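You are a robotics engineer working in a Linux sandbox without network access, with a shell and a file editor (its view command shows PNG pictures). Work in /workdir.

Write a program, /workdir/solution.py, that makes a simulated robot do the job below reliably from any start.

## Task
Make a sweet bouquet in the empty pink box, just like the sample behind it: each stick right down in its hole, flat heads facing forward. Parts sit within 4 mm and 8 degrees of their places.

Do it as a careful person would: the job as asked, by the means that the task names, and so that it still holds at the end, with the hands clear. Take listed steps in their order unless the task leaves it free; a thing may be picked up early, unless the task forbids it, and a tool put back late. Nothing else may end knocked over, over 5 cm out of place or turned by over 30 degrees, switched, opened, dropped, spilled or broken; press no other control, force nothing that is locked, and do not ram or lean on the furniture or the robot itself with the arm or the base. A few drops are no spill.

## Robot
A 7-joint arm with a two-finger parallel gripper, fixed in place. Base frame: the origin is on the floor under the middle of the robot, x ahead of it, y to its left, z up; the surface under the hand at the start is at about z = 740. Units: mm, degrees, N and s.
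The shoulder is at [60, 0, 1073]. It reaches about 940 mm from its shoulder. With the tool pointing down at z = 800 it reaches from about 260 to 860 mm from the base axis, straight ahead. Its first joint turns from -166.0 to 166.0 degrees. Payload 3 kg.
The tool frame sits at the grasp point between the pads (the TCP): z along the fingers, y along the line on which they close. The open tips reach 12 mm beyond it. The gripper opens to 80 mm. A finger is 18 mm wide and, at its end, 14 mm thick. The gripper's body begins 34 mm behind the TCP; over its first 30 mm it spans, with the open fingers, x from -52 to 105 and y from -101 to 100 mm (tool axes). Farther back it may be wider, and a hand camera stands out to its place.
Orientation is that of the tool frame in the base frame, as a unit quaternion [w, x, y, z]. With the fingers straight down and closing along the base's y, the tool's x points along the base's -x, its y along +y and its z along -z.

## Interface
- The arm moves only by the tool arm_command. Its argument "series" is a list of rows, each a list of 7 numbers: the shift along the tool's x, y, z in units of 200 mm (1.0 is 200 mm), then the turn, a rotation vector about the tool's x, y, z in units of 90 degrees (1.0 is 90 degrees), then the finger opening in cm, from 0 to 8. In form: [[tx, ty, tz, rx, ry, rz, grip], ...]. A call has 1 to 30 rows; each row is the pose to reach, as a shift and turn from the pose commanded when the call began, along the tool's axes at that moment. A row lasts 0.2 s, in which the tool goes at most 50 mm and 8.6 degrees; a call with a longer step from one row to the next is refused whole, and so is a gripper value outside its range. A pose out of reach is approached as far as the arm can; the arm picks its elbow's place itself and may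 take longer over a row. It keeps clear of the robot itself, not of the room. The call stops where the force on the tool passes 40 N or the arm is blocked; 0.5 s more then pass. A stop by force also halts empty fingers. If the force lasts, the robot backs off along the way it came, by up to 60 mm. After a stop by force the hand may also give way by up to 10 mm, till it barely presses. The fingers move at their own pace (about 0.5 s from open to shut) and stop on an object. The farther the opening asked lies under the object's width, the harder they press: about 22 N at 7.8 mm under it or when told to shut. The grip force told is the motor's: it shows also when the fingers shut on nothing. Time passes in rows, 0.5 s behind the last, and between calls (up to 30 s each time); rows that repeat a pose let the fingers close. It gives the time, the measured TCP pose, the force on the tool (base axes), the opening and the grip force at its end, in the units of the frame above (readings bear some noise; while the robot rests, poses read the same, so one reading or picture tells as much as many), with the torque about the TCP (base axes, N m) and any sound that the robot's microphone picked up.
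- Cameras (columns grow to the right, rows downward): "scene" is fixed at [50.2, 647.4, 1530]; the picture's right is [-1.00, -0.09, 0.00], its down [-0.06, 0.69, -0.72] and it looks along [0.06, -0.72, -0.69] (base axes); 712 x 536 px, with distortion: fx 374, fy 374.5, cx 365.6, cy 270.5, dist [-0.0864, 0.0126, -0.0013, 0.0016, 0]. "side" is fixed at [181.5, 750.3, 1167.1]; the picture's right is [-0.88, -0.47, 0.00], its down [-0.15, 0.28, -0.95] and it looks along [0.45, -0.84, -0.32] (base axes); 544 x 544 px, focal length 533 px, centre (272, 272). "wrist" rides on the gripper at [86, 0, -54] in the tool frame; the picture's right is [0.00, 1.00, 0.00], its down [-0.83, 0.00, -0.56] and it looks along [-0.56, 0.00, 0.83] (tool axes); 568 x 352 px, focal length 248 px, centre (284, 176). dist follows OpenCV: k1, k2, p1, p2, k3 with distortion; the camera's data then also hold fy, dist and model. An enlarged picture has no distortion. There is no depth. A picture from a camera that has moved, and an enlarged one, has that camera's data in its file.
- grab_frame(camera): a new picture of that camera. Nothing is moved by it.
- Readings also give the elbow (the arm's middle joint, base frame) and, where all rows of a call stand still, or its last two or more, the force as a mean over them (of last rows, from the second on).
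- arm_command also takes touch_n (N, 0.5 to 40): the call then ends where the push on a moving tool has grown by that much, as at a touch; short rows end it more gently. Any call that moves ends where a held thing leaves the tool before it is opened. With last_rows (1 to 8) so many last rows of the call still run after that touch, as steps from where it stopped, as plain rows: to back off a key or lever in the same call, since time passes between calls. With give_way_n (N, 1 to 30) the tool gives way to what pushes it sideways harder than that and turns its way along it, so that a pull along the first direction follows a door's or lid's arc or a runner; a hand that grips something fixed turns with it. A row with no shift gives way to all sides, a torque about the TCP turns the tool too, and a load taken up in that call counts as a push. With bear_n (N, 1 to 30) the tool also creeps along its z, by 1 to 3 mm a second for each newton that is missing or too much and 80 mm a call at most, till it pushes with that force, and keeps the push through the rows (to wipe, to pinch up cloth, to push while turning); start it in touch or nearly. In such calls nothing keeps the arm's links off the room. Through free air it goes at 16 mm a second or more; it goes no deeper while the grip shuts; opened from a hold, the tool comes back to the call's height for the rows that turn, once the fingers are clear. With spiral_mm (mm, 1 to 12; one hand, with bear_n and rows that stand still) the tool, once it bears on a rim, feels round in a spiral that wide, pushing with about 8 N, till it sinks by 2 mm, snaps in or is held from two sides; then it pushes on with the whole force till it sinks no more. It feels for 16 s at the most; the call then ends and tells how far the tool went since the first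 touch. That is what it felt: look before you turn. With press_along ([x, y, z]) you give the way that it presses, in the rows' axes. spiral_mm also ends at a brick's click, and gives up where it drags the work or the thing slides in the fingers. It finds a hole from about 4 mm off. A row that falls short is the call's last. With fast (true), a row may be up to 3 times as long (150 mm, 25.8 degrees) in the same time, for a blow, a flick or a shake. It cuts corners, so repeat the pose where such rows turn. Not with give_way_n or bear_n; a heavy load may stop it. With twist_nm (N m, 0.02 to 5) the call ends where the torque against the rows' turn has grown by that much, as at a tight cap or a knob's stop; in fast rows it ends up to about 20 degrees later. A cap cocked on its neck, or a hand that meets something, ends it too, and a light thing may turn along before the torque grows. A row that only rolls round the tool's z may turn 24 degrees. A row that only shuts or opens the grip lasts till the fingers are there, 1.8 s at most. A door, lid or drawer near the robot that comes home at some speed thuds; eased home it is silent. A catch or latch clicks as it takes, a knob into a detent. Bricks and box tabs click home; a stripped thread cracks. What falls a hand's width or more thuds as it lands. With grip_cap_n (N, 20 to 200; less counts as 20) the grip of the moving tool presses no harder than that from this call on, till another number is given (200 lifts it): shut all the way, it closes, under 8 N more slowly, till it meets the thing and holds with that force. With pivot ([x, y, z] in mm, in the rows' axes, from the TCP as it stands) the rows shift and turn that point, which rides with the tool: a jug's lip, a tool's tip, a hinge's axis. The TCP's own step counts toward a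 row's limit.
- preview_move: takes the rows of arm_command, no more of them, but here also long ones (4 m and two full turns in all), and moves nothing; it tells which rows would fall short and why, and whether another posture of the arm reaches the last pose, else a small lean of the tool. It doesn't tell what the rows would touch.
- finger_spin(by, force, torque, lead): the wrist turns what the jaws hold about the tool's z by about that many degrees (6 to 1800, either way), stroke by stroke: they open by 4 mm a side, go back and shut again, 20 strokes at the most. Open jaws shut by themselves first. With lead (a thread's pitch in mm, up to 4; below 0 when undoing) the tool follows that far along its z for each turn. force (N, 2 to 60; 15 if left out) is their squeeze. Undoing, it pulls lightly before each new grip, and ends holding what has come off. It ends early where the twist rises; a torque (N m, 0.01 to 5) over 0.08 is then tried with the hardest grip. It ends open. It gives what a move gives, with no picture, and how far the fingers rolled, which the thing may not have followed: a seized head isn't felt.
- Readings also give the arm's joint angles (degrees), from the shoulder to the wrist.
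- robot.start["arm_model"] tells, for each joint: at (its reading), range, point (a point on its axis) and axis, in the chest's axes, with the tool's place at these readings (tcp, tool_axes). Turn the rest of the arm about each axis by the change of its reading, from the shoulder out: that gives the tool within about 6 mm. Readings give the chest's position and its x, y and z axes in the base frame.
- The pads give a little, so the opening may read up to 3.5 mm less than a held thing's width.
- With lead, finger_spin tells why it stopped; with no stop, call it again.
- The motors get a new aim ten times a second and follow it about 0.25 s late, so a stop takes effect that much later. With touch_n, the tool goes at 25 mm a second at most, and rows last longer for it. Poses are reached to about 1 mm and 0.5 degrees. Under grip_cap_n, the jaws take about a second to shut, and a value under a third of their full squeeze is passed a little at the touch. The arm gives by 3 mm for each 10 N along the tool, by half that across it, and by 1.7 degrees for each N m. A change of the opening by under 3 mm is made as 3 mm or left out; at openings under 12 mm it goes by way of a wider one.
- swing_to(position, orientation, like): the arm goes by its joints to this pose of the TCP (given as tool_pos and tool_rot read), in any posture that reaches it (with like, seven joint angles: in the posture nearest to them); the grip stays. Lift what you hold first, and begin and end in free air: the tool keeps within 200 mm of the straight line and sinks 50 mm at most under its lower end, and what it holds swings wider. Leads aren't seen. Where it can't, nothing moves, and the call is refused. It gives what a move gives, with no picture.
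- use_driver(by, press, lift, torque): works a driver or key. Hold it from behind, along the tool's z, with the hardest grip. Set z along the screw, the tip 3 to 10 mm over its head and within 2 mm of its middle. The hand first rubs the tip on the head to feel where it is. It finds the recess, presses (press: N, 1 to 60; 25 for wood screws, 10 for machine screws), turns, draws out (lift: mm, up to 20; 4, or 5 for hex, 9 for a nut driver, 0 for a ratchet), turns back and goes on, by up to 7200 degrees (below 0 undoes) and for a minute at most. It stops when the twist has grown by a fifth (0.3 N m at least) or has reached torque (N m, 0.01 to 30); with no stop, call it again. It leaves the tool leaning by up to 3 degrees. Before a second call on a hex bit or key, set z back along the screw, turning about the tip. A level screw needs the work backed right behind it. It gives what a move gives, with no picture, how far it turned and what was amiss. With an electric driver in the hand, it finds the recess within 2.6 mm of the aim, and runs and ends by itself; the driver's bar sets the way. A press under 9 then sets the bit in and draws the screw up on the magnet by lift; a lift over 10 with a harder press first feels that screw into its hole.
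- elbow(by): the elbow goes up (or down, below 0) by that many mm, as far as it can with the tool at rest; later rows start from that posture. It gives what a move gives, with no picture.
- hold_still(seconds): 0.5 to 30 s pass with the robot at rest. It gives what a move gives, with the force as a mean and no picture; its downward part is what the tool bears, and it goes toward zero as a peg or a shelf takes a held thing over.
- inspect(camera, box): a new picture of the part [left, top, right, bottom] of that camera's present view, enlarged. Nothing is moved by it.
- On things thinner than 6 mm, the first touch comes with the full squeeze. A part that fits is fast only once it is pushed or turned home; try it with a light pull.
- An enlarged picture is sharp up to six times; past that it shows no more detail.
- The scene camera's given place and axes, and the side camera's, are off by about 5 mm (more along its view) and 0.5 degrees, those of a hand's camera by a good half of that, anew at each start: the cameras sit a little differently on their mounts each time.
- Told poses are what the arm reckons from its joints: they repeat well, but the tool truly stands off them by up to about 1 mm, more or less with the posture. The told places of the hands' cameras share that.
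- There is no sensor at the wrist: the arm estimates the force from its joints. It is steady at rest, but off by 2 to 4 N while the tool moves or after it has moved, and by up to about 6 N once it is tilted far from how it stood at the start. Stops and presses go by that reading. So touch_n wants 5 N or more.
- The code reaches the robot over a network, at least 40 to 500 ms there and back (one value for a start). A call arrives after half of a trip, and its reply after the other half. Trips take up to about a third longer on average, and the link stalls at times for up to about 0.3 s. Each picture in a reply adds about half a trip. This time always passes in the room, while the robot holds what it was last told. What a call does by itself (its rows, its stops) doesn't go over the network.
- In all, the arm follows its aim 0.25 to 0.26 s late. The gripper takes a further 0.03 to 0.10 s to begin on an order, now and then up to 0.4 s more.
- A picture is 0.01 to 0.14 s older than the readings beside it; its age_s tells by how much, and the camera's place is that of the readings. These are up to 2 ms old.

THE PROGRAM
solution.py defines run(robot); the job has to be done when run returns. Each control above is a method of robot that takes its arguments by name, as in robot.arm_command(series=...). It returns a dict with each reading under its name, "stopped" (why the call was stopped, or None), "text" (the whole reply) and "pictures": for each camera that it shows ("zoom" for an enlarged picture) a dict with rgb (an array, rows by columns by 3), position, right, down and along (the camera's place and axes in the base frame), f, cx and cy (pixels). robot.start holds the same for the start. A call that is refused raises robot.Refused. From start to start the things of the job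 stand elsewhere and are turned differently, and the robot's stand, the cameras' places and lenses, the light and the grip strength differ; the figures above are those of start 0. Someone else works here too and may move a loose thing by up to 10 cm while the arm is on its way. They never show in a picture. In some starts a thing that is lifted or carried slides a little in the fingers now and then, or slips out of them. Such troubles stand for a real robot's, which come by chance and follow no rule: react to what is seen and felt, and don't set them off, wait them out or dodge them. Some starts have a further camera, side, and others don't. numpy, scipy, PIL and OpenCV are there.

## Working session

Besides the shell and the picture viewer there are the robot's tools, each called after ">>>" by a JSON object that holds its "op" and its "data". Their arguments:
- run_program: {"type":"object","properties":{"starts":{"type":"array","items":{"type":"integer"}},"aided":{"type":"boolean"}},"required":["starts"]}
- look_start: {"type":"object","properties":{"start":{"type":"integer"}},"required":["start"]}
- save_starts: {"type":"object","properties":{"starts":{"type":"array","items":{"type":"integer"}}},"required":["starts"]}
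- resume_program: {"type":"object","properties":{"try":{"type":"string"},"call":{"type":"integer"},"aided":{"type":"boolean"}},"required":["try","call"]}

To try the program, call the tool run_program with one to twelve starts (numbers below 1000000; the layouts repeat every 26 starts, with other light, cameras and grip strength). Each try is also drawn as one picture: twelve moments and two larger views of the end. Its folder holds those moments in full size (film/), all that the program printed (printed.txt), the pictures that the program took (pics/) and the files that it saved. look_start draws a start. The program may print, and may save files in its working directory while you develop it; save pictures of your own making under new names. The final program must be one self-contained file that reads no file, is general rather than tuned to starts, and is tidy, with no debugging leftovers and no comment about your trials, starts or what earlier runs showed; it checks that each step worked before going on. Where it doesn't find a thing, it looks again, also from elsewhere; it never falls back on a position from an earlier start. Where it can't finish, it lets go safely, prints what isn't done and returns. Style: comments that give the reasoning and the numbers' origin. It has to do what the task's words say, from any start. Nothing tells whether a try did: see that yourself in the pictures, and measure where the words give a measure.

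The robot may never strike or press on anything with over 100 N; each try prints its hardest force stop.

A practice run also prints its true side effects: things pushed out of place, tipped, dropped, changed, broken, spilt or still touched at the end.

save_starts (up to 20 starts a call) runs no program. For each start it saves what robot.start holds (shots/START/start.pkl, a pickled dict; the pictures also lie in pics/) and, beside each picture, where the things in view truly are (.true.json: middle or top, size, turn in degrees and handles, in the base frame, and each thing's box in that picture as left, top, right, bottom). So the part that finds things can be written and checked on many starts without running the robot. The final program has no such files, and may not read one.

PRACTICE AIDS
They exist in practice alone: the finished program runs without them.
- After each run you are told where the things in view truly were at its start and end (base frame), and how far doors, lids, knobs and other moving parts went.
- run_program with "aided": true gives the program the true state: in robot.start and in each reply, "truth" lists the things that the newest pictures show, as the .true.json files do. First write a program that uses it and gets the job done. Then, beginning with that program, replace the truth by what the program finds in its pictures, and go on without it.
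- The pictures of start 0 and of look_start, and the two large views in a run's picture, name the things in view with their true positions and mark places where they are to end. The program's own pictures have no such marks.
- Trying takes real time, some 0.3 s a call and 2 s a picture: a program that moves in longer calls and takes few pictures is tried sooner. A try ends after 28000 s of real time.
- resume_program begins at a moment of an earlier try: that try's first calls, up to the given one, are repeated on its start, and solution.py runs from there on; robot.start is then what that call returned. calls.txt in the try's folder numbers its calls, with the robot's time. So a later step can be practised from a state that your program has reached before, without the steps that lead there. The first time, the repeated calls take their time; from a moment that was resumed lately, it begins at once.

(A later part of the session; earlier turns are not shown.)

```bash
cd /workdir && cat src/i_plan.py
```

```text
# ---------------------------------------------------------------- planning the moves

GAP = 4.0           # between each pad and the head while the open hand comes or goes
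HOVER = 60.0        # the hand stops and looks this far back from a sweet
DRAW = HOLE_DEPTH + 22      # out of a hole, to where the tip is seen clear of the hole
DETOUR = 6.0        # what a second pick costs, against 9 for the least room allowed


class Grips:
    """Ways to hold a sweet: tool poses in its frame, the widths held and what each costs."""

    def __init__(self, holds, widths, costs):
        self.holds, self.widths, self.costs = np.array(holds), np.array(widths), np.array(costs)

    def __len__(self):
        return len(self.costs)

    def __getitem__(self, index):
        return Grips(self.holds[index], self.widths[index], self.costs[index])

    def __add__(self, other):
        return Grips(*(np.concatenate([getattr(self, name), getattr(other, name)]) for name in ("holds", "widths", "costs")))

    def best(self, extra, count=None):
        """Those that stay possible with extra costs, the cheapest first."""
        costs = self.costs + extra
        return Grips(self.holds, self.widths, costs)[np.argsort(costs)[:np.isfinite(costs).sum()][:count]]


def flush(back, normal, beyond):
    """How far along a normal the TCP is when the finger's lowest corner (12 mm ahead of it and
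    9 aside) reaches so far beyond: the way to take a thing off a level top with a leaning hand."""
    along = back @ normal
    return np.sign(along) * (12 * abs(along) + 9 * np.sqrt(max(1 - along ** 2, 0)) - beyond) * normal


def edge_choices(kind, tilts, rises, abouts, slides):
    """Grips on the rim of a flat head. Those with a rise stay that much short of the far face."""
    x, y, z = 2 * kind.half
    for tilt, rise in itertools.product(tilts, rises):
        back = turn(tilt * EX) @ EZ
        if rise is None or abs(tilt) >= 30:
            place = 3 * back if rise is None else flush(back, EY, y / 2 - rise)
            cost = (1.5 if rise is None else 2 + rise / 3) + abs(tilt) / 30
            for about, slide in itertools.product(abouts if kind is SWIRL else (0,), slides):
                rot = turn(about * EY)          # a disc has many diameters
                slide *= 16 if kind is TOFFEE else 4
                yield (rot @ back, rot @ EX, rot @ (place + (slide + 7 * (kind is STAR)) * EZ), x,
                       cost + abs(about) / 25 + 2 * bool(slide))
            for side in (-1, 1) * (kind is TOFFEE and 45 <= abs(tilt)):         # lengthwise, beside the stick
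                rot = turn(90 * EY)
                yield rot @ back, EZ, rot @ place + 14.5 * side * EX, z, cost + 6


def plain_choices(kind):
    """Yields the way back from the head, the line of closing, the TCP, the width and the cost.
    A grip on the flat faces from above is best, as it squares the head in the pads."""
    if kind is BALL:
        for about, tilt, roll in itertools.product(range(0, 360, 30), range(0, 121, 15), range(0, 180, 30)):
            rot = turn(about * EZ) @ turn(tilt * EY) @ turn(roll * EZ)
            if tilt or not about:
                yield rot[:, 2], rot[:, 1], 5 * rot[:, 2], 2 * kind.half[0], tilt / 30
        return
    for tilt, depth in itertools.product(range(-90, 91, 15), (3, 9)):
        back = turn(tilt * EY) @ EZ
        if depth < kind.half[2] / 2:
            yield back, EY, depth * back, 2 * kind.half[1], abs(tilt) / 30
    yield from edge_choices(kind, range(-135, 136, 15), (None, 1.5), (0, -25, 25, -50, 50), (0,))


def tight_choices(kind):
    """More grips for a sweet that lies in a tight place, with its y upright: in finer steps,
    off the middle of the pads, and on the stick."""
    if kind is BALL:
        for about, tilt, slant in lattice(np.arange(0, 180, 7.5), range(-60, 61, 15), (-20, -10, 0, 10, 20)):
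            rot = turn(-90 * EX) @ turn(about * EZ) @ turn(slant * EX) @ turn(tilt * EY)
            for aside, depth in ((0, 6), (-4, 6), (4, 6)):
                yield (rot[:, 2], rot[:, 1], rot @ (aside, 0, depth), 2 * kind.half[0],
                       1 + abs(aside) / 2 + angle_between(rot[:, 2], EZ) / 30)
    else:
        tilts = [side * tilt for side in (-1, 1) for tilt in range(40, 141, 10)]
        yield from edge_choices(kind, tilts, (1.5, 3.5), range(-50, 51, 10), (-1, 0, 1))
    for below, about, tilt in lattice(np.arange(14, kind.reach - kind.neck - 5, 12), range(0, 360, 15), range(45, 136, 15)):
        rot, back = turn(about * EZ), turn(tilt * EX) @ EZ
        if kind is BALL or about % 45 == 0:
            yield (rot @ back, rot @ EX, rot @ flush(back, EY, 4.3) - (kind.neck + below) * EZ, 2 * STICK_RADIUS,
                   5 + below / 30 + tilt / 60 + abs(tilt - 90) / 20)


@functools.cache
def grips_of(kind, choices=plain_choices):
    """Each choice with the camera on either side, unless the hand itself would meet the sweet."""
    backs, closings, places, widths, costs = (np.array(column * 2) for column in zip(*choices(kind)))
    closings[len(closings) // 2:] *= -1
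    grips = Grips(frame_of(-backs, closings, places), widths, costs)
    room = np.min([hand_to_balls(backed(grips.holds, by), grips.widths + 2 * GAP, kind.body) for by in (0, 15, 30)], 0)
    return grips[room > 1]


def on_faces(kind, holds):
    """Whether grips close on the two flat faces of a head."""
    return (np.abs(holds[..., 1, 1]) > 0.9) & (holds[..., 2, 3] > -kind.neck)


def tightness(room):
    """The cost of little room: none from 8 mm on, and no way under what is needed."""
    return np.where(room < NEED, np.inf, np.maximum(8 - room, 0) ** 2 / 4)


def leaning(tools):
    """The cost of a tool far from upright; level is the most that the table allows."""
    lean = angle_between(tools[:, :3, 2], -EZ)
    return np.where(lean > 92, np.inf, np.maximum(lean - 45, 0) / 15)


class Spot:
    """A place for a sweet, with the way out of it."""

    def __init__(self, place, holder=None, hole=None, cost=0.0):
        self.pose, self.holder, self.hole, self.cost = place, holder, hole, cost
        self.out = DRAW * (place[:3, 2] if holder else EZ)


class Move:
    """One sweet's trip: how it is held and lifted, and where it goes."""

    def __init__(self, sweet, hold, width, out, spot, cost):
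        self.sweet, self.hold, self.width, self.out, self.spot, self.cost = sweet, hold, width, out, spot, cost


def rate_grips(obstacles, grips, places, outs):
    """What it costs to use grips at places: the open hand comes in along its fingers, and
    the shut hand goes the way out (or the same in reverse). Infinite where it cannot."""
    tools = places @ grips.holds
    costs, tight = leaning(tools), np.zeros(len(grips))
    stages = [(backed(tools, by), 2 * GAP) for by in (0, HOVER / 3, HOVER * 2 / 3, HOVER)]
    stages += [(shifted(tools, share * outs), 0) for share in (0.5, 1)]
    for poses, gap in stages:
        alive = np.isfinite(costs + tight)
        if alive.any():
            room = obstacles.hand_room(poses[alive], grips.widths[alive] + gap)
            tight[alive] = np.maximum(tight[alive], tightness(room)) + 0.1 * tightness(room)
    first = np.zeros((len(grips), 7))
    for stage in (0, 3, 5):
        alive = np.isfinite(costs + tight)
        if alive.any():
            room, q = obstacles.arm_room(stages[stage][0][alive])
            first[alive] = q if stage == 0 else first[alive]
            costs[alive] += tightness(room) / 3 + np.where(np.abs(q - first[alive]).max(1) < 40, 0, np.inf)
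    return costs + tight


def way_out(sweet, obstacles):
    """How a sweet is lifted: out of its hole, or as nearly straight up as takes it away from
    all that it touches. None if something lies on it."""
    if sweet.holder:
        ways = (sweet.holder.pose @ sweet.holder.holes[sweet.hole])[None, :3, 2]
    else:
        ways = [EZ] + [turn(about * EZ) @ turn(slant * EY) @ EZ for slant in (25, 50) for about in range(0, 360, 45)]
    body = sweet.body()[sweet.kind.body[:, 2] > HOLE_DEPTH + 4 - sweet.kind.reach] if sweet.holder else sweet.body()
    for way in ways:
        room = obstacles.to_all(body[:, :3] + span(0, DRAW, 3)[:, None, None] * way) - body[:, 3]
        if (room > np.minimum(room[0], 1) - 2).all():       # a brush of 2 mm is within what is known
            return DRAW * way
    return None


def costs_at(spots, grips, obstacles):
    """For each spot, the least that any of the grips costs there."""
    if not spots or not len(grips):
        return np.full(len(spots), np.inf)
    spot, grip = lattice(range(len(spots)), range(len(grips))).T
    places, outs = np.array([one.pose for one in spots]), np.array([one.out for one in spots])
    return (grips.costs[grip] + rate_grips(obstacles, grips[grip], places[spot], outs[spot])).reshape(len(spots), -1).min(1)


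def priced(spots, costs):
    for spot, cost in zip(spots, costs):
        spot.cost = cost
    return [spot for spot in spots if np.isfinite(spot.cost)]


def cheapest_moves(sweet, picks, out, spots, obstacles):
    """Pairs of grip and spot are tried in the order of the least that they could cost, till
    no cheaper one is to be had."""
    if not spots or not len(picks):
        return []
    grip, spot = lattice(range(len(picks)), range(len(spots))).T
    places, outs, extras = (np.array([getattr(one, name) for one in spots])[spot] for name in ("pose", "out", "cost"))
    known = picks.costs[grip] + extras
    least = known + leaning(places @ picks.holds[grip])
    order, moves = np.argsort(least)[:min(np.isfinite(least).sum(), 3000)], []
    for batch in np.split(order, range(150, len(order), 150)):
        if not len(batch) or len(moves) > 3 and moves[0].cost < least[batch[0]] + 1.5:
            break
        costs = known[batch] + rate_grips(obstacles, picks[grip[batch]], places[batch], outs[batch])
        moves += [Move(sweet, picks.holds[grip[i]], picks.widths[grip[i]], out, spots[spot[i]], cost)
                  for i, cost in zip(batch, costs) if np.isfinite(cost)]
        moves.sort(key=lambda move: move.cost)
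    return moves[:8]


class Lane:
    """The room that the hand and a sweet need: the hand's poses, and the sweet's shifts."""

    def __init__(self, sweet, tools, opening, shifts):
        self.tools, self.openings = np.array(tools), np.full(len(tools), opening)
        self.swept = cKDTree((sweet.body()[:, :3] + shifts[:, None]).reshape(-1, 3))
        self.links = cKDTree(carry(self.tools, LAST_LINK).reshape(-1, 3))

    def blocked_by(self, kind, place):
        body = np.c_[carry(place, kind.body[:, :3]), kind.body[:, 3]]
        return (hand_to_balls(self.tools, self.openings, body).min() < 5
                or self.swept.query(body[:, :3])[0].min() < 4 or self.links.query(body[:, :3])[0].min() < 65)


def pick_lane(sweet, hold, width):
    tool = sweet.pose @ hold
    tools = [backed(tool, by) for by in (0, 30, HOVER)] + [shifted(tool, DRAW * EZ)]
    return Lane(sweet, tools, width + 2 * GAP, span(8, DRAW, 4)[:, None] * EZ)


class Drag:
    """A lying sweet that no grip can reach is pressed by the shut fingertips and drawn along."""

    def __init__(self, sweet, tool, by, cost):
        self.sweet, self.tool, self.by, self.cost = sweet, tool, by, cost

    def lane(self):
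        shifts = span(0, 1, 0.1)[:, None] * self.by
        tools = [shifted(self.tool, shift + height * EZ) for shift in shifts for height in (0, HOVER)]
        return Lane(self.sweet, tools, 0, np.r_[shifts, 8 * EZ[None]] + 3 * EZ)


def presses(sweet):
    """Tool poses with the lowest part of the shut fingertips (18 by 28 mm) on a head. They
    keep their hold on it up to a lean of 30 degrees."""
    rots = np.array([turn(about * EZ) @ turn(lean * EY) @ turn(roll * EZ) @ DOWN for lean in (0, 10, 20, 30)
                     for about in range(0, 360 if lean else 1, 30) for roll in range(0, 360, 30 if lean else 10)])
    lowest = np.c_[np.clip(-10 * rots[:, 2, :2], -1, 1) * (9, 14), np.full(len(rots), 12)]
    top = (*sweet.pose[:2, 3], sweet.body()[:, 2].max())
    return pose(rots, top - (rots @ lowest[..., None])[..., 0])


def rate_presses(obstacles, tools):
    """What it costs to come straight down to these poses with the fingers shut, or to leave them."""
    costs = angle_between(tools[:, :3, 2], -EZ) / 15
    for height in (0, HOVER / 2, HOVER):
        alive = np.isfinite(costs)
        if alive.any():
            costs[alive] += tightness(obstacles.hand_room(shifted(tools[alive], height * EZ), 0)) / (1 + height / 20)
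    for height in (0, HOVER):
        alive = np.isfinite(costs)
        if alive.any():
            costs[alive] += tightness(obstacles.arm_room(shifted(tools[alive], height * EZ))[0]) / 3
    return costs


def straight_drags(sweet, obstacles):
    """Drags of up to 150 mm along which the sweet brushes no harder against anything than now."""
    tools = presses(sweet)
    costs = rate_presses(obstacles, tools)
    order = np.argsort(costs)[:min(np.isfinite(costs).sum(), 150)]
    tools, costs, body, drags = tools[order], costs[order], sweet.body(), []
    least = np.minimum(obstacles.to_all(body[:, :3] + 2 * EZ) - body[:, 3], 1) - 1
    under = sweet.pose[:3, 3] - (sweet.kind.half[1] + 12) * EZ
    for about in range(0, 360, 20):
        alive, worst = np.arange(len(tools)), costs.copy()
        for length in range(10, 151, 10):
            by = length * turn(about * EZ) @ EX
            if (not len(alive) or (obstacles.to_all(body[:, :3] + by + 2 * EZ) - body[:, 3] < least).any()
                    or obstacles.to_solids((under + by)[None])[0] > -6 or obstacles.table.inside(under + by) < 50):
                break
            worst[alive] = np.maximum(worst[alive], tightness(obstacles.hand_room(shifted(tools[alive], by), 0)))
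            alive = alive[np.isfinite(worst[alive])]
            best = alive[np.argsort(worst[alive])[:12]]
            if length % 30 == 0 or length == 20:
                totals = np.maximum(worst[best], rate_presses(obstacles, shifted(tools[best], by)))
                if np.isfinite(totals).any():
                    drags.append(Drag(sweet, tools[best[totals.argmin()]], by, totals.min() + length / 60))
    return drags


class Planner:
    """Chooses the next move. The box is filled row by row from its lowest sweets to its
    tallest, so that the hand always passes over what is in it already."""

    def __init__(self, arm, scene):
        self.arm, self.scene = arm, scene
        self.failed = []            # tool poses at which a grip has failed
        self.detours = Counter()    # by sort: how often one was moved, but not into the box
        self.rightings = Counter()  # by hole

    def shunned(self, tools):
        """The cost of coming near where the hand has failed before."""
        marks = carry(tools, 40 * np.eye(3))
        return sum(4 * (np.abs(marks - carry(tool, 40 * np.eye(3))).max((1, 2)) < 20) for tool in self.failed)

    def picks(self, sweet, obstacles):
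        """The grips by which a sweet can be taken from where it is, and its way out."""
        if self.arm.load:
            return Grips([inverse(self.arm.load.grip)], [self.arm.load.width], [0.0]), None
        found, out = grips_of(sweet.kind)[:0], way_out(sweet, obstacles)
        for choices in (plain_choices, tight_choices):
            if out is not None and (choices is plain_choices or not sweet.holder and found.costs.min(initial=99) > DETOUR):
                grips = grips_of(sweet.kind, choices)
                grips = grips.best(rate_grips(obstacles, grips, sweet.pose, out) + self.shunned(sweet.pose @ grips.holds), 120)
                found = (found + grips).best(0, 120)
        return found, out

    def seats(self, sweet, holder, holes, obstacles):
        """In the box a flat head faces forward, with either face; elsewhere it may turn freely."""
        kind = sweet.kind
        spins = range(0, 360, 180 if holder is self.scene.box and kind is not BALL else 30)
        above = kind.body[kind.body[:, 2] > HOLE_DEPTH + 5 - kind.reach]
        spots = [Spot(holder.seat(hole, kind) @ pose(turn(spin * EZ)), holder, hole) for hole in holes for spin in spins
                 if hole in self.scene.free_holes(holder) or (holder, hole) == (sweet.holder, sweet.hole)]
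        return [spot for spot in spots if (obstacles.to_all(
            carry(spot.pose, above[:, :3]) + np.array([0, 0.5, 1])[:, None, None] * spot.out) - above[:, 3]).min() > 0]

    def goals(self, sweet, holes, obstacles):
        return self.seats(sweet, self.scene.box, [hole for hole in holes if str(self.scene.wanted(hole)) == str(sweet)], obstacles)

    def stand_spots(self, sweet, goals, obstacles):
        """Holes of the stands in which a sweet can be taken anew, by a grip that suits a goal.
        One that is only put aside has no goal yet, and any plain grip will do."""
        spots = [spot for block in self.scene.stands for spot in self.seats(sweet, block, self.scene.free_holes(block), obstacles)]
        grips = grips_of(sweet.kind).best(0, 60)
        grips = grips.best(np.min([rate_grips(obstacles, grips, goal.pose, goal.out) for goal in goals] or [0], 0), 8)
        costs = costs_at(spots, grips, obstacles)
        return priced(spots, (costs if goals else np.minimum(costs, DETOUR)) + DETOUR * (1 + self.detours[str(sweet)] / 2))

    def table_spots(self, sweet, obstacles):
        """Places where a sweet can lie in the open and be taken from beyond its head, by a
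        hand that leans 45 degrees, and so leans no more than that when it has righted it."""
        table, kind = self.scene.table, sweet.kind
        heads = lattice(np.arange(-800, 801, 60), np.arange(-800, 801, 60), [table.z + kind.half[1] + 1])
        radius = np.linalg.norm(heads[:, :2], axis=1)
        heads = heads[(radius > 380) & (radius < 760) & (table.inside(heads) > 100)]
        around = lattice(span(-120, 120, 30), span(-120, 120, 30), [45])
        heads = heads[obstacles.to_all(heads[:, None] + around, 40).min(1) > 25]
        heads = heads[np.argsort(np.linalg.norm(heads - self.scene.box.pose[:3, 3], axis=1))[:12:2]]
        spots = [Spot(frame_of(turn(yaw * EZ) @ EX, face * EZ, head))
                 for head in heads for yaw in range(0, 360, 30) for face in (-1, 1)]
        spots = [spot for spot in spots if table.inside(carry(spot.pose, kind.tip)) > 30
                 and obstacles.sweet_room(kind, shifted(spot.pose, 20 * EZ)[None])[0] > 15]
        grips = grips_of(kind)
        grips = grips[(np.abs(grips.holds[:, 0, 1]) > 0.99) & (np.abs(np.abs(grips.holds[:, 1, 2]) - 0.707) < 0.01)
                      & (grips.holds[:, 2, 2] < 0)]
        return priced(spots, costs_at(spots, grips, obstacles) + DETOUR * (2 + self.detours[str(sweet)]))

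    def passable(self, move):
        """Whether the arm has a way to the sweet, and with it to its spot."""
        arm, sweet = self.arm, move.sweet
        start = arm.aim if arm.load else shifted(sweet.pose @ move.hold, move.out)
        goal = shifted(move.spot.pose @ move.hold, move.spot.out)
        load = Load(sweet, inverse(move.hold), move.width)
        if find_way(arm, self.scene.obstacles([sweet]), start, goal, move.width, load) is None:
            return False
        hover = backed(sweet.pose @ move.hold, HOVER)
        return arm.load or find_way(arm, self.scene.obstacles(), arm.aim, hover, move.width + 2 * GAP) is not None

    def first_passable(self, moves):
        return next((move for move in sorted(moves, key=lambda move: move.cost)[:12] if self.passable(move)), None)

    def route(self, sweets, holes, lane=None, aside=False, only_easy=False):
        """A move that takes one of the sweets toward one of the box's holes: straight there if
        that is easy, else by way of a stand or of the open table, for a better grip. With
        `aside` it is enough that the sweet leaves its place. It is not put down in `lane`."""
        def moves_to(spots, sweet, picks, out, obstacles):
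            spots = [spot for spot in spots if not (lane and lane.blocked_by(sweet.kind, spot.pose))]
            if self.arm.load:
                spots = [spot for spot in spots if not (spot.holder and self.arm.load.unsure)
                         and not np.any(self.shunned(spot.pose @ picks.holds))]
            return cheapest_moves(sweet, picks, out, spots, obstacles)

        cases, moves = [], []
        for sweet in sweets:
            obstacles = self.scene.obstacles([sweet])
            goals = self.goals(sweet, holes, obstacles)
            picks, out = self.picks(sweet, obstacles) if goals or aside else ([], None)
            if len(picks):
                cases.append((goals, (sweet, picks, out, obstacles)))
                direct = moves_to(*cases[-1][:1], *cases[-1][1])
                moves += direct
                easy = self.first_passable(move for move in direct if move.cost < 1.5 * DETOUR)
                if easy:
                    return easy
        if only_easy:
            return None
        for goals, case in cases:
            if min((move.cost for move in moves), default=np.inf) > 2.5 * DETOUR or case is cases[0][1]:
                moves += moves_to(self.stand_spots(case[0], goals, case[3]), *case)
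        for _, case in cases:
            if min((move.cost for move in moves), default=np.inf) > 3 * DETOUR and not case[0].holder:
                moves += moves_to(self.table_spots(case[0], case[3]), *case)
        return self.first_passable(moves)

    def drags(self, sweet, obstacles):
        """Drags after which a sweet can be taken, the best first."""
        if sweet.holder or sweet.kind is BALL or self.detours[str(sweet)] > 8 or way_out(sweet, obstacles) is None:
            return []
        drags = straight_drags(sweet, obstacles)
        grips = grips_of(sweet.kind)
        grips = grips[np.isfinite(leaning(sweet.pose @ grips.holds)) & (np.abs((sweet.pose @ grips.holds)[:, 2, 1]) < 0.3)]
        ends = costs_at([Spot(shifted(sweet.pose, drag.by)) for drag in drags], grips, obstacles)
        for drag, end in zip(drags, ends):
            drag.cost += DETOUR + 2 * end + np.sum(self.shunned(drag.tool[None]))
        return sorted((drag for drag in drags if np.isfinite(drag.cost)), key=lambda drag: drag.cost)

    def drag(self, sweets):
        drags = [drag for sweet in sweets for drag in self.drags(sweet, self.scene.obstacles([sweet]))[:3]]
        return next((drag for drag in sorted(drags, key=lambda drag: drag.cost) if find_way(
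            self.arm, self.scene.obstacles(), self.arm.aim, shifted(drag.tool, HOVER * EZ), 0)), None)

    def unblock(self, sweets, holes):
        """A move that takes another sweet out of the way of the pick or drag that the fewest block."""
        scene, options = self.scene, []
        for sweet in sweets:
            movable = [other for other in scene.kit() if other is not sweet and self.detours[str(other)] <= 8]
            obstacles = scene.obstacles([sweet, *movable])
            picks, _ = self.picks(sweet, obstacles)
            lanes = [(cost, pick_lane(sweet, hold, width)) for hold, width, cost in zip(picks.holds[:20], picks.widths, picks.costs)]
            if picks.costs.min(initial=99) > 2 * DETOUR:
                lanes += [(drag.cost, drag.lane()) for drag in self.drags(sweet, obstacles)[:8]]
            for cost, lane in lanes:
                blockers = [other for other in movable if lane.blocked_by(other.kind, other.pose)]
                options.append((cost + DETOUR * len(blockers), lane, blockers))
        for _, lane, blockers in sorted((option for option in options if option[2]), key=lambda option: option[0])[:5]:
            move = self.route(blockers, holes, lane, aside=True) or self.drag(blockers)
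            if move:
                return move
        return None

    def advance(self, sweets, holes, aside=False):
        """A move that brings one of the sweets nearer to the box: itself, or what is in its way."""
        move = self.route(sweets, holes, aside=aside)
        if move is None or move.cost > 4.5 * DETOUR:
            move = self.drag(sweets) or move
        return move or self.unblock(sweets, holes)

    def righting(self, sweet):
        """A pinch that sets a sweet right in its own hole, by its faces if it has any."""
        box, grips = self.scene.box, grips_of(sweet.kind)
        seat = box.seat(sweet.hole, sweet.kind)
        if sweet.kind is BALL:
            seat = frame_of(seat[:3, 2], sweet.pose[:3, 1], seat[:3, 3])
        else:
            seat = frame_of(seat[:3, 2], seat[:3, 1] * np.sign(seat[:3, 1] @ sweet.pose[:3, 1]), seat[:3, 3])
            grips = grips[on_faces(sweet.kind, grips.holds)]
        obstacles = self.scene.obstacles([sweet])
        grips = grips.best(np.maximum(*(rate_grips(obstacles, grips, place, 2 * EZ) for place in (sweet.pose, seat)))
                           + self.shunned(sweet.pose @ grips.holds), 6)
        return next((Move(sweet, hold, width, 2 * EZ, Spot(seat, box, sweet.hole), cost)
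                     for hold, width, cost in zip(grips.holds, grips.widths, grips.costs)
                     if find_way(self.arm, self.scene.obstacles(), self.arm.aim, backed(sweet.pose @ hold, HOVER), width + 2 * GAP)), None)

    def later(self, holes):
        """The obstacles as they will be when these holes are filled and the kit is gone."""
        box = self.scene.box
        filled = [Sweet(one.kind, one.colour, box.seat(one.hole, one.kind)) for one in self.scene.pattern if one.hole in holes]
        return self.scene.obstacles(self.scene.kit(), filled)

    def shut_in(self, sweet, rows):
        """Whether the sweets that go into the box before it would make a sweet hard to take."""
        if self.scene.box.distance(sweet.pose[:3, 3]) > 160:
            return False
        last = max(i for i, row in enumerate(rows) if str(sweet) in [str(self.scene.wanted(hole)) for hole in row])
        now, then = (self.picks(sweet, self.later(holes))[0].costs.min(initial=np.inf) for holes in ([], sum(rows[:last + 1], [])))
        return then >= max(now + 3, DETOUR)

    def rows(self):
        """The holes still to be filled, row by row. The front row may come last if the hand
        can still get at it then: in the stand its sweets are hemmed in by taller ones."""
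        box, holes = self.scene.box, self.scene.unfilled()
        rows = [[hole for hole in row if hole in holes] for row in box.rows() if set(row) & set(holes)]
        if len(rows) > 1 and rows[0] == [0]:
            kind = self.scene.wanted(0).kind
            if costs_at([Spot(box.seat(0, kind), box)], grips_of(kind), self.later(holes[1:]))[0] < 1.5 * DETOUR:
                rows.append(rows.pop(0))
        return rows

    def next_move(self):
        """The move to make now, or None if there is nothing more that can be done."""
        def needed(holes):
            sorts = {str(self.scene.wanted(hole)) for hole in holes}
            return sorted((sweet for sweet in self.scene.kit() if str(sweet) in sorts), key=lambda sweet: bool(sweet.holder))

        for sweet in self.scene.sweets:
            if sweet.amiss and self.scene.placed(sweet) and self.rightings[sweet.hole] < 3 and not self.arm.load:
                move = self.righting(sweet)
                if move:
                    return move
        rows = self.rows()
        if not rows:
            return None
        now = rows[0] + [0] * (rows[-1] == [0])
        if self.arm.load:
            return self.route([self.arm.load.sweet], now, aside=True)
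        urgent = [sweet for sweet in needed(sum(rows, [])) if not sweet.holder and self.shut_in(sweet, rows)]
        move = urgent and self.advance(urgent, now, aside=True)
        move = move or rows[0] != now and self.route(needed([0]), [0], only_easy=True)
        for row in rows:
            move = move or self.advance(needed(row), row)
        return move or None
```

```bash
cd /workdir && cat src/j_work.py src/k_run.py; cat exp_work.py mk.sh inhand.py rv.py exp_pre.py mkkeys.py
```

```text
# ---------------------------------------------------------------- making the moves

TOUCH = 6.0         # N; the reading wanders by up to 4 N while the arm moves
# Where a stick's tip tries for its hole, the likeliest first: mostly along the way that it
# swings about the pads' line of closing. The countersink takes a tip that is 2.7 mm off, so
# these leave no gap.
PECKS = sorted(((4.5 * (along + aside % 2 / 2), 3.9 * aside) for along in range(-4, 5) for aside in range(-2, 3)),
               key=lambda peck: np.hypot(peck[0], 2 * peck[1]))[:25]


def log(*words):  # DEV
    print(*[np.round(w, 1) if isinstance(w, (float, np.ndarray, np.floating)) else w for w in words])  # DEV


class Worker(Surveyor):
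    """Takes and places the sweets, and checks each step by eye and by touch."""

    def __init__(self, robot):
        super().__init__(robot)
        self.planner = Planner(self.arm, self.scene)
        self.focus = None       # the place of the work in hand

    def confirm(self, view, holder=None):
        """Holds a new view against the scene, and fits the block at hand anew unless its
        top is seen at under 20 degrees."""
        scene = self.scene
        for sweet in scene.sweets:
            if view.frames(sweet.pose[:3, 3], -15) and view.scale(sweet.pose[:3, 3]) > 0.8:
                share, seen = colour_share(sweet, [view], [scene.blind(view, sweet)])
                if seen > 0.6 and share < 0.1:
                    raise Surprise(f"a {sweet} is no longer where it was", sweet.pose[:3, 3])
        if holder and angle_between(view.eye - holder.pose[:3, 3], EZ) < 70:
            before = holder.pose  # DEV
            fits = scene.refit_holder(holder, [view], known=True)
            log("   holder", fits, (holder.pose - before)[:2, 3], difference(holder.pose, before)[1])  # DEV
            if fits is False:
                raise Surprise(f"the {holder.name} is no longer where it was", holder.pose[:3, 3])

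    def sight(self, sweet, holder=None):
        """Takes a picture and fits a sweet anew to it, unless it is hidden."""
        view = self.picture()
        self.confirm(view, holder)
        before = sweet.pose
        quality = self.scene.refit(sweet, [view], [self.scene.blind(view, sweet)])
        log("   sight", quality and quality * 100, (sweet.pose - before)[:3, 3], turn_of(before[:3, :3].T @ sweet.pose[:3, :3]))  # DEV
        if quality is not None and quality < 0.2:
            sweet.pose = before
            raise Surprise(f"a {sweet} is not as it should be", before[:3, 3])

    def check_load(self, near):
        """Finds how the held sweet lies in the hand, in view of bare wood near a pose, since
        a stick hardly shows against the white box. Some grips hide the stick altogether."""
        load, obstacles = self.arm.load, self.scene.obstacles()
        seen = carry(inverse(MOUNT) @ load.grip, 0.6 * load.sweet.kind.tip)
        if (np.abs(self.camera.f * seen[:2]) < seen[2] * self.camera.size / 2).all() and any(
                self.travel(tool, obstacles) for tool in backdrops(obstacles, near, load)[:9:3]):
            grip, evidence = stick_in_hand(self.picture(), load)
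            log("   load", evidence, "turn", turn_of(grip[:3, :3] @ load.taken[:3, :3].T), "tip", carry(grip, load.sweet.kind.tip) - carry(load.taken, load.sweet.kind.tip),  # DEV
                "w", self.arm.width(), "at", (self.arm.aim - near)[:3, 3].round())  # DEV
            if evidence > 5:
                load.grip = grip

    def approach(self, tool, opening):
        """Goes to a pose with the fingers no wider than need be, and opens them there."""
        arm = self.arm
        if opening < arm.opening:
            arm.grip(opening)
        if not self.travel(tool, self.scene.obstacles()):
            self.planner.failed.append(backed(tool, -HOVER))
            raise Surprise("the hand found no way to its work")
        if opening > arm.opening:
            arm.grip(opening)

    def pinch(self, move):
        """Looks at a sweet from close by, comes in round it and shuts the fingers on it."""
        arm, sweet = self.arm, move.sweet
        self.approach(backed(sweet.pose @ move.hold, HOVER), move.width + 2 * GAP)
        self.sight(sweet, sweet.holder)
        tool = sweet.pose @ move.hold
        arm.move(backed(tool, HOVER))
        arm.touch(tool, TOUCH + 2)
        there = difference(arm.measured(), tool)[0] < 3
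        if there:
            arm.grip(0)
            off = (inverse(arm.measured()) @ tool)[:3, 3] * (1, 0, 1)       # the pads centre it between them
            arm.load = Load(sweet, shifted(inverse(move.hold), off), move.width)
        log("   shut", there, arm.width(), move.width, np.array(arm.reading["contact_force"]), (arm.measured() - tool)[:3, 3])  # DEV
        if not arm.holds():
            arm.load = None
            arm.grip(max(arm.width(), move.width) + 2 * GAP)
            arm.move(backed(arm.aim, HOVER), step=15)
            self.planner.failed.append(tool)
            sweet.seen_close = False
            raise Surprise(f"the fingers did not get a {sweet} between them")
        self.scene.sweets.remove(sweet)

    def take(self, move):
        self.pinch(move)
        sweet = move.sweet
        sweet.holder = sweet.hole = None
        if not self.arm.move(shifted(self.arm.aim, move.out), step=15):
            raise Surprise(f"a {sweet} did not come up ({self.arm.reading['stopped']})")

    def lower(self, place, axis, force=TOUCH):
        """Lowers the held sweet by touch, to 2.5 mm past its place; tells how far short it stays."""
        arm = self.arm
        arm.touch(shifted(place, -2.5 * axis) @ inverse(arm.load.grip), force)
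        if not arm.holds():
            raise Surprise(f"a {arm.load.sweet} slipped out of the fingers")
        short = (arm.measured() @ arm.load.grip - place)[:3, 3] @ axis
        log("   down", short, bool(arm.reading["stopped"]), np.array(arm.reading["contact_force"]))  # DEV
        return short

    def bring(self, spot):
        """Takes the held sweet to the way out of its spot."""
        arm, load = self.arm, self.arm.load
        if not self.travel(shifted(spot.pose, spot.out) @ inverse(load.grip), self.scene.obstacles()):
            self.planner.failed.append(spot.pose @ inverse(load.grip))
            raise Surprise(f"the hand found no way with a {load.sweet}")
        if not arm.holds():
            raise Surprise(f"a {load.sweet} slipped out of the fingers", arm.aim[:3, 3])

    def peck(self, seat, axis):
        """Tries a stick in its hole, and tells how far short of its seat it stays. One that
        is past the mouth may need a firmer push. If it stays out, it is lifted again."""
        self.arm.move(shifted(seat, (HOLE_DEPTH + 7) * axis) @ inverse(self.arm.load.grip), step=15)
        short = self.lower(seat, axis)
        if 3 < short < HOLE_DEPTH - 3:
            short = self.lower(seat, axis, 2.5 * TOUCH)
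        if short > HOLE_DEPTH / 2:
            self.arm.move(shifted(self.arm.aim, (HOLE_DEPTH + 7 - min(short, HOLE_DEPTH)) * axis), step=15)
        return short

    def insert(self, spot):
        """Looks at the stick, then at the hole, and tries. A touch on the top tells how far the
        sweet has slid along its stick, so it looks and tries once more; then it pecks round about."""
        arm, load, axis = self.arm, self.arm.load, unit(spot.out)
        in_holder = inverse(spot.holder.pose) @ spot.pose
        for count, (along, aside) in enumerate([(0, 0), *PECKS]):
            if count < 2:
                self.check_load(shifted(spot.pose, spot.out) @ inverse(load.grip))
                self.bring(spot)
                self.confirm(self.picture(), spot.holder)
                spot.pose = spot.holder.pose @ in_holder
            mouth = frame_of(axis, arm.aim[:3, 1] + 0.01 * arm.aim[:3, 0])
            short = self.peck(shifted(spot.pose, carry(mouth, (along, aside, 0))), axis)
            if short <= HOLE_DEPTH / 2:
                load.sweet.amiss = short > 3
                return
            if count == 0 and short > HOLE_DEPTH + 1.5:
                load.taken, load.grip = (grip @ pose(pos=(HOLE_DEPTH - short) * EZ) for grip in (load.taken, load.grip))
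        self.bring(spot)
        load.unsure = True
        raise Surprise(f"a {load.sweet} did not go into its hole")

    def release(self, place, holder=None, hole=None):
        arm, sweet = self.arm, self.arm.load.sweet
        opening, arm.load = arm.load.width + 2 * GAP, None
        arm.grip(opening)
        sweet.pose, sweet.holder, sweet.hole = place, holder, hole
        self.scene.sweets.append(sweet)
        arm.move(backed(arm.aim, HOVER), step=15)

    def put(self, spot):
        arm, load = self.arm, self.arm.load
        sweet, self.focus = load.sweet, spot.pose[:3, 3]
        self.planner.detours[str(sweet)] += spot.holder is not self.scene.box
        if spot.holder:
            self.insert(spot)
            self.release(spot.pose, spot.holder, spot.hole)
            sweet.amiss |= sweet.kind is not BALL and not on_faces(sweet.kind, inverse(load.taken))
            self.sight(sweet)
        else:
            self.bring(spot)
            if self.lower(shifted(spot.pose, -8 * EZ), EZ) > 25:
                arm.move(shifted(arm.aim, spot.out), step=15)
                raise Surprise(f"a {sweet} met something on its way down to the table")
            self.release(spot.pose)
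            self.examine(sweet)

    def right(self, move):
        """Pinches a sweet in its hole, by the faces if it has any, turns it to face forward
        and presses it home."""
        sweet, spot = move.sweet, move.spot
        self.planner.rightings[spot.hole] += 1
        in_holder = inverse(spot.holder.pose) @ spot.pose
        self.pinch(move)
        seat = spot.holder.pose @ in_holder
        self.arm.move(shifted(seat, 2 * unit(spot.out)) @ inverse(self.arm.load.grip))
        sweet.amiss = self.lower(seat, unit(spot.out), 2 * TOUCH) > 3
        self.release(seat, spot.holder, spot.hole)

    def drag(self, drag):
        """The force is held at a touch's while the hand goes along; at that the pads hold a
        head better than the table does."""
        arm, sweet = self.arm, drag.sweet
        self.planner.detours[str(sweet)] += 1
        self.approach(shifted(drag.tool, HOVER * EZ), 0)
        before = sweet.pose
        self.sight(sweet)
        tool = shifted(drag.tool, (sweet.pose - before)[:3, 3])
        arm.move(shifted(tool, HOVER * EZ))
        arm.touch(shifted(tool, -4 * EZ), TOUCH)
        landed = abs((arm.measured() - tool)[2, 3]) < 3
        log("   press", (arm.measured() - tool)[:3, 3])  # DEV
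        if landed:
            down = (arm.aim[:3, :3].T @ -EZ).tolist()
            arm.follow(arm.path(arm.aim, shifted(arm.aim, drag.by), step=6), bear_n=TOUCH, press_along=down)
            arm.aim = arm.measured()
            log("   dragged", (arm.aim - tool)[:3, 3], arm.reading["stopped"], np.array(arm.reading["contact_force"]))  # DEV
            sweet.pose = shifted(sweet.pose, (arm.aim - tool)[:3, 3] * (1, 1, 0))
        else:
            self.planner.failed.append(tool)
        arm.move(shifted(arm.aim, HOVER * EZ), step=15)
        self.examine(sweet)

    def examine(self, sweet):
        """Looks from two sides at a sweet that has just been let go of on the table."""
        count, before = len(self.scene.sweets), sweet.pose  # DEV
        self.scene.review(sweet, self.close_views(sweet))
        log("   lies", (self.scene.sweets[-1].pose - before)[:3, 3], difference(self.scene.sweets[-1].pose, before)[1], self.scene.sweets[-1].quality * 100)  # DEV
        if str(sweet) in self.scene.lacking():
            raise Surprise(f"a {sweet} does not lie where it was left")

    def check_box(self):
        """Looks at the bouquet from above and from both sides. What is more than 3 mm too
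        high or 5 degrees turned is amiss, which leaves a margin to the 4 mm and 8 degrees."""
        scene, box = self.scene, self.scene.box
        self.focus = box.pose[:3, 3]
        views = [view for aside in (-20, 0, 20)
                 for view in self.look(carry(box.pose, 60 * EZ), 300, box.pose[:3, :3] @ turn(aside * EY) @ (0, -0.15, 1), 330)]
        if views and scene.refit_holder(box, views, known=True) is False:
            raise Surprise("the box is no longer where it was")
        for sweet in [sweet for sweet in scene.sweets if sweet.holder is box]:
            quality = scene.refit(sweet, *scene.clear_views(sweet, views))
            if quality is not None and quality < 0.2:
                raise Surprise(f"a {sweet} is not in its place in the box")
            off = inverse(box.seat(sweet.hole, sweet.kind)) @ sweet.pose
            turned = 0 if sweet.kind is BALL else wrap(heading(off[:3, 0]), 180)
            log("   check", sweet.hole, quality and quality * 100, off[:3, 3], turned)  # DEV
            sweet.amiss = off[2, 3] > 3 or abs(turned) > 5

    def step(self, move):
        self.focus = move.sweet.pose[:3, 3]
        log(describe(move))  # DEV
        if isinstance(move, Drag):
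            self.drag(move)
        elif move.sweet.holder and (move.sweet.holder, move.sweet.hole) == (move.spot.holder, move.spot.hole):
            self.right(move)
        else:
            if not self.arm.load:
                self.take(move)
            self.put(move.spot)

    def rise(self):
        """Draws the hand straight up, or else up and inward, to where it is clear of everything."""
        arm, obstacles = self.arm, self.scene.obstacles()
        if arm.load and not arm.holds():
            arm.load = None
        stations = stations_above(arm.aim)
        return any(self.travel(tool, obstacles) for tool in stations[stations[:, 2, 3] >= 1000])

    def work(self):
        """Moves on as long as there is a move. After a surprise the scene is looked over anew,
        and the box is checked whenever a row of it is full, while the hand can still get at it."""
        scene, surprise, checked, stuck = self.scene, None, set(), False
        self.survey()
        for _ in range(100):        # a plain run takes about 25 turns
            try:
                if surprise:
                    place, surprise = surprise.place if surprise.place is not None else self.focus, None
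                    self.rise()
                    self.survey(place)
                filled = {sweet.hole for sweet in scene.sweets if scene.placed(sweet)}
                if not self.arm.load and any(set(row) <= filled and not set(row) <= checked for row in scene.box.rows()):
                    self.check_box()
                    checked = {sweet.hole for sweet in scene.sweets if scene.placed(sweet)}
                move = self.planner.next_move()
                if move:
                    stuck = False
                    self.step(move)
                elif stuck or not scene.unfilled():
                    return
                else:
                    stuck = True
                    self.planner.failed.clear()
                    self.rise()
                    self.survey()
            except Surprise as new:
                log("SURPRISE", new)  # DEV
                surprise = new

    def leave(self):
        """Lays down whatever is still in the hand, and takes the hand away."""
        arm = self.arm
        if arm.holds():
            arm.load.unsure = True
            move = self.planner.route([arm.load.sweet], [], aside=True)
            if move:
                self.put(move.spot)
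        if arm.holds():         # no good place was found: straight down, till it rests on something
            arm.touch(shifted(arm.aim, (self.scene.table.z - arm.aim[2, 3]) * EZ), TOUCH)
            self.release(arm.measured() @ arm.load.grip)
        self.rise()


def run(robot):
    worker = Worker(robot)
    try:
        worker.work()
    except (Unfinished, Surprise, robot.Refused) as reason:
        print(f"Stopped: {reason}.")
    scene = worker.scene
    for _ in range(3 if scene.table and scene.table.found else 0):
        try:
            worker.leave()
            break
        except (Surprise, robot.Refused) as reason:
            print(f"While leaving: {reason}.")
    for hole in scene.free_holes(scene.sample):
        print(f"Not done: the sample's hole {hole} could not be read.")
    for hole in scene.unfilled():
        print(f"Not done: the {scene.wanted(hole)} for hole {hole} is not in its place.")
    amiss = [sweet for sweet in scene.sweets if sweet.amiss and scene.placed(sweet)]
    for sweet in amiss:
        print(f"Not sure: the {sweet} in hole {sweet.hole} may stand too high or turned.")
    if scene.pattern and not scene.unfilled() and not amiss:
        print(f"The bouquet is made: {len(scene.pattern)} sweets stand as in the sample.")

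import pickle,time,traceback,sys,os,glob
def describe(m):
    if isinstance(m,Drag): return f"{m.sweet} DRAG {np.round(m.by[:2])} lean {angle_between(m.tool[:3,2],-EZ):.0f} cost {m.cost:.1f}"
    t0=m.sweet.pose@m.hold; t1=m.spot.pose@m.hold
    c=np.abs(m.hold[:3,1]); fam='stick' if m.width<5 else 'ball' if m.sweet.kind is BALL else 'face' if c[1]>.9 else 'long' if c[2]>.9 else 'edge'
    src='loose' if not m.sweet.holder else m.sweet.holder.name+str(m.sweet.hole)
    return f"{m.sweet} {src}->{m.spot.holder.name if m.spot.holder else 'table'} {m.spot.hole} {fam} tilt {angle_between(m.hold[:3,2],-EZ):.0f} lean {angle_between(t0[:3,2],-EZ):.0f},{angle_between(t1[:3,2],-EZ):.0f} cost {m.cost:.1f}"
PICS=[]; STATES=[]
def state(S):
    sc=S.scene; hs=[h for h in sc.holders() if h.name!='plinth']
    def H(h): return None if h is None or h not in hs else hs.index(h)
    def sw(s): return (s.kind.name,s.colour,s.pose,H(s.holder),s.hole,s.quality)
    L=S.arm.load
    return dict(error=S.camera.error,wood=S.camera.wood,z=sc.table.z,holders=[(h.name,h.pose) for h in hs],sweets=[sw(s) for s in sc.sweets+sc.pattern],
        flags=[(s.amiss,s.seen_close) for s in sc.sweets+sc.pattern],aim=S.arm.aim,opening=S.arm.opening,reading={k:v for k,v in S.arm.reading.items() if k!='pictures'},
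        load=L and (sw(L.sweet),L.grip,L.taken,L.width,L.unsure),failed=list(S.planner.failed),detours=dict(S.planner.detours),rightings=dict(S.planner.rightings),
        calls=getattr(S.robot,'calls',0),pics=len(PICS))
def restore(S,W,table):
    sc=S.scene; t=Table.__new__(Table); t.__dict__.update(table); t.z=W['z']; sc.table=t; H=[]
    for n,p in W['holders']:
        if n=='plinth': continue
        h={'box':sc.box,'sample':sc.sample}.get(n) or stand(); h.pose=p; H.append(h)
        if n=='stand': sc.stands.append(h)
    K={k.name:k for k in KINDS}
    def sw(k,c,p,h,hole,q):
        s=Sweet(K[k],c,p,None if h is None else H[h],hole); s.quality=q; return s
    for e,f in zip(W['sweets'],W.get('flags') or [(False,True)]*99):
        s=sw(*e); s.amiss,s.seen_close=f; (sc.pattern if s.holder is sc.sample else sc.sweets).append(s)
    S.camera.error,S.camera.wood,S.camera.calibrated=W['error'],W['wood'],True
    if 'opening' in W:
        S.arm.aim,S.arm.opening,S.arm.reading=W['aim'],W['opening'],W['reading']
        if W['load']: L=S.arm.load=Load(sw(*W['load'][0]),W['load'][1],W['load'][3]); L.taken,L.unsure=W['load'][2],W['load'][4]
        S.planner.failed,S.planner.detours,S.planner.rightings=W['failed'],Counter(W['detours']),Counter(W['rightings'])
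class Proxy:
    def __init__(self,robot): self._r,self.calls,self.start,self.Refused=robot,0,robot.start,robot.Refused
    def __getattr__(self,name):
        f=getattr(self._r,name)
        def call(**k):
            self.calls+=1; return f(**k)
        return call
final_run=run
def run(robot):
    t0=time.time(); out=sys.stdout; sys.stdout=open('log.txt','w',buffering=1); np.set_printoptions(suppress=True,linewidth=200)
    robot=Proxy(robot); init,winit,survey,nextm=View.__init__,Worker.__init__,Worker.survey,Planner.next_move; me=[]; mode=MODE
    if isinstance(mode,tuple):
        OLD=pickle.load(open(f'/workdir/runs/{mode[0]}/states.pkl','rb')); robot.start=OLD['start']; old=next(w for w in OLD['states'] if w['calls']==mode[1]); robot.calls=mode[1]
    def keep(self,picture,camera,opening,load=None):
        init(self,picture,camera,opening,load); PICS.append((picture,opening,load and (load.sweet.kind.name,load.sweet.colour,load.grip,load.taken,load.width)))
    def born(self,r): winit(self,r); me.append(self)
    def save(): pickle.dump(dict(start=robot.start,states=STATES,table=me[0].scene.table.__dict__),open('states.pkl','wb'))
    def first(self,*a):
        if self.scene.table is None and mode=='pre':
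            keys=pickle.load(open('/workdir/v/keys.pkl','rb')); now=np.r_[robot.start['joint angles'],robot.start['pictures']['wrist']['rgb'].mean((0,1))]
            W=keys[min(keys,key=lambda k:np.abs(np.array(k)-now).sum())]; restore(self,dict(W,z=W['table']['z']),W['table']); return
        if self.scene.table is None and isinstance(mode,tuple): restore(self,old,OLD['table']); return
        t=time.time(); n=len(PICS); survey(self,*a); log('SURVEY',*a,'pics',n,len(PICS),round(time.time()-t),'s lacking',self.scene.lacking(self.arm.load),[f'{s} {np.round(s.pose[:3,3])} q{s.quality:.2f}' for s in self.scene.sweets if not s.holder])
    def plan(self):
        STATES.append(state(me[0])); save(); t=time.time(); m=nextm(self); print(f'#{len(STATES)-1} call {robot.calls} pic {len(PICS)} plan {time.time()-t:.0f}s',end=' ' if m else '\n'); return m
    View.__init__,Worker.__init__,Worker.survey,Planner.next_move=keep,born,first,plan
    err=''
    try: final_run(robot)
    except Exception as e: print(traceback.format_exc()); err=repr(e)
    sys.stdout=out; S=me[0]; STATES.append(state(S)); save(); pickle.dump(PICS,open('pics.pkl','wb'))
    L=open('log.txt').read().splitlines()
    print('t',round(time.time()-t0),'pics',len(PICS),'steps',len(STATES),'surprises',sum('SURPRISE' in l for l in L),'unfilled',S.scene.unfilled(),err,L[-1][:100])
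#!/bin/bash
# mk.sh [MODE] : dev build; MODE = None | "'pre'" | "('017_start1',123)"
cd /workdir; (cat src/*.py exp_work.py; echo "MODE=${1:-None}") > solution.py; python3 -m py_compile solution.py && wc -l solution.py
import sys; sys.path.insert(0,'/workdir')
from rv import *
def go(d,only=None):
    r=Run(d); ims=[]
    for i,p in enumerate(r.P):
        if p[2] and (not only or i in only):
            S=r.at(max(k for k,w in enumerate(r.states) if w['pics']<=i)); v=r.view(i,S); L=v.load; t=time.time()
            g,ev=stick_in_hand(v,L); sw=L.sweet; sw.pose=v.tool@g
            if ev<5: continue
            print(i,sw.kind.name,round(ev,1),turn_of(g[:3,:3]@L.taken[:3,:3].T),'tip',carry(g,sw.kind.tip)-carry(L.taken,sw.kind.tip),round(time.time()-t,1))
            tip=carry(sw.pose,sw.kind.tip); c=v.project(tip); k=5
            if not v.frames(tip,-3): continue
            im=cv2.resize(v.rgb,None,fx=k,fy=k,interpolation=cv2.INTER_CUBIC)
            dots(im,v,carry(sw.pose,sw.kind.tip+np.arange(0,30,6)[:,None]*EZ),k,(0,255,0),2); dots(im,v,carry(v.tool@L.taken,sw.kind.tip[None]),k,(255,0,0),2)
            im=np.pad(im,((200,200),(200,200),(0,0))); x,y=((c+.5)*k+200).astype(int)
            im=im[y-70:y+110,x-60:x+60].copy(); cv2.putText(im,f'{i} {sw.kind.name}',(3,15),0,.5,(255,255,0),1); ims.append(im)
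    return ims
if __name__=='__main__': mont(sum([go(d) for d in sys.argv[1:]],[]),12)
from dev import *
import lib
exec(open('/workdir/exp_work.py').read().split('class Proxy')[0])
class R: pass
class Run:
    def __init__(self,d,pics=True):
        self.D=pickle.load(open(f'/workdir/runs/{d}/states.pkl','rb')); self.states=self.D['states']
        self.P=pickle.load(open(f'/workdir/runs/{d}/pics.pkl','rb')) if pics else None
    def at(self,k):
        r=R(); r.start=self.D['start']; S=Worker(r); restore(S,self.states[k],self.D['table']); return S
    def view(self,i,S):
        p,o,l=self.P[i]; L=None
        if l: L=Load(Sweet({k.name:k for k in KINDS}[l[0]],l[1],None),l[2],l[4]); L.taken=l[3]
        v=View(p,S.camera,o,L); v.load=L; return v
def dots(im,v,pts,k,col=(0,255,0),r=1):
    for p in v.project(pts): cv2.circle(im,tuple(int(c) for c in np.clip((p+.5)*k-.5,-9999,9999).round()),r,col,-1)
def overlay(v,S,k=2,sweets=True):
    im=draw(v,S.scene.sweets if sweets else [],k)
    for h in S.scene.holders():
        if h.name!='plinth':
            dots(im,v,carry(h.pose,h.outline()[0]),k)
            dots(im,v,carry(h.pose,(h.holes[:,None,:3,3]+MOUTH_RADIUS*ring(1,1,12)[:,[0,2,1]]).reshape(-1,3)),k)
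    return im

import pickle,glob
def preload(S,robot):
    """loads the surveyed scene of this very start, so that experiments can skip the survey"""
    keys=pickle.load(open('/workdir/v/keys.pkl','rb'))
    now=np.r_[robot.start['joint angles'],robot.start['pictures']['wrist']['rgb'].mean((0,1))]
    W=keys[min(keys,key=lambda k:np.abs(np.array(k)-now).sum())]; sc=S.scene
    t=Table.__new__(Table); t.__dict__.update(W['table']); sc.table=t
    H=[]
    for n,p in W['holders']:
        h={'box':sc.box,'sample':sc.sample}.get(n) or stand(); h.pose=p; H.append(h)
        if n=='stand': sc.stands.append(h)
    K={k.name:k for k in KINDS}
    for k,c,p,h,hole,q in W['sweets']:
        s=Sweet(K[k],c,p,None if h is None else H[h],hole); s.quality=q; s.seen_close=True
        (sc.pattern if s.holder is sc.sample else sc.sweets).append(s)
    S.camera.error,S.camera.wood,S.camera.calibrated=W['error'],W['wood'],True
from dev import *
out={}
for d in WORLDS:
    sc,W=scene_of(d)
    if sc.box.pose is None: continue
    out[tuple(np.r_[W['start']['joint angles'],W['start']['pictures']['wrist']['rgb'].mean((0,1))])]=dict(table=sc.table.__dict__,**{k:W[k] for k in ('error','wood','holders','sweets')})
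pickle.dump(out,open('v/keys.pkl','wb'))
```

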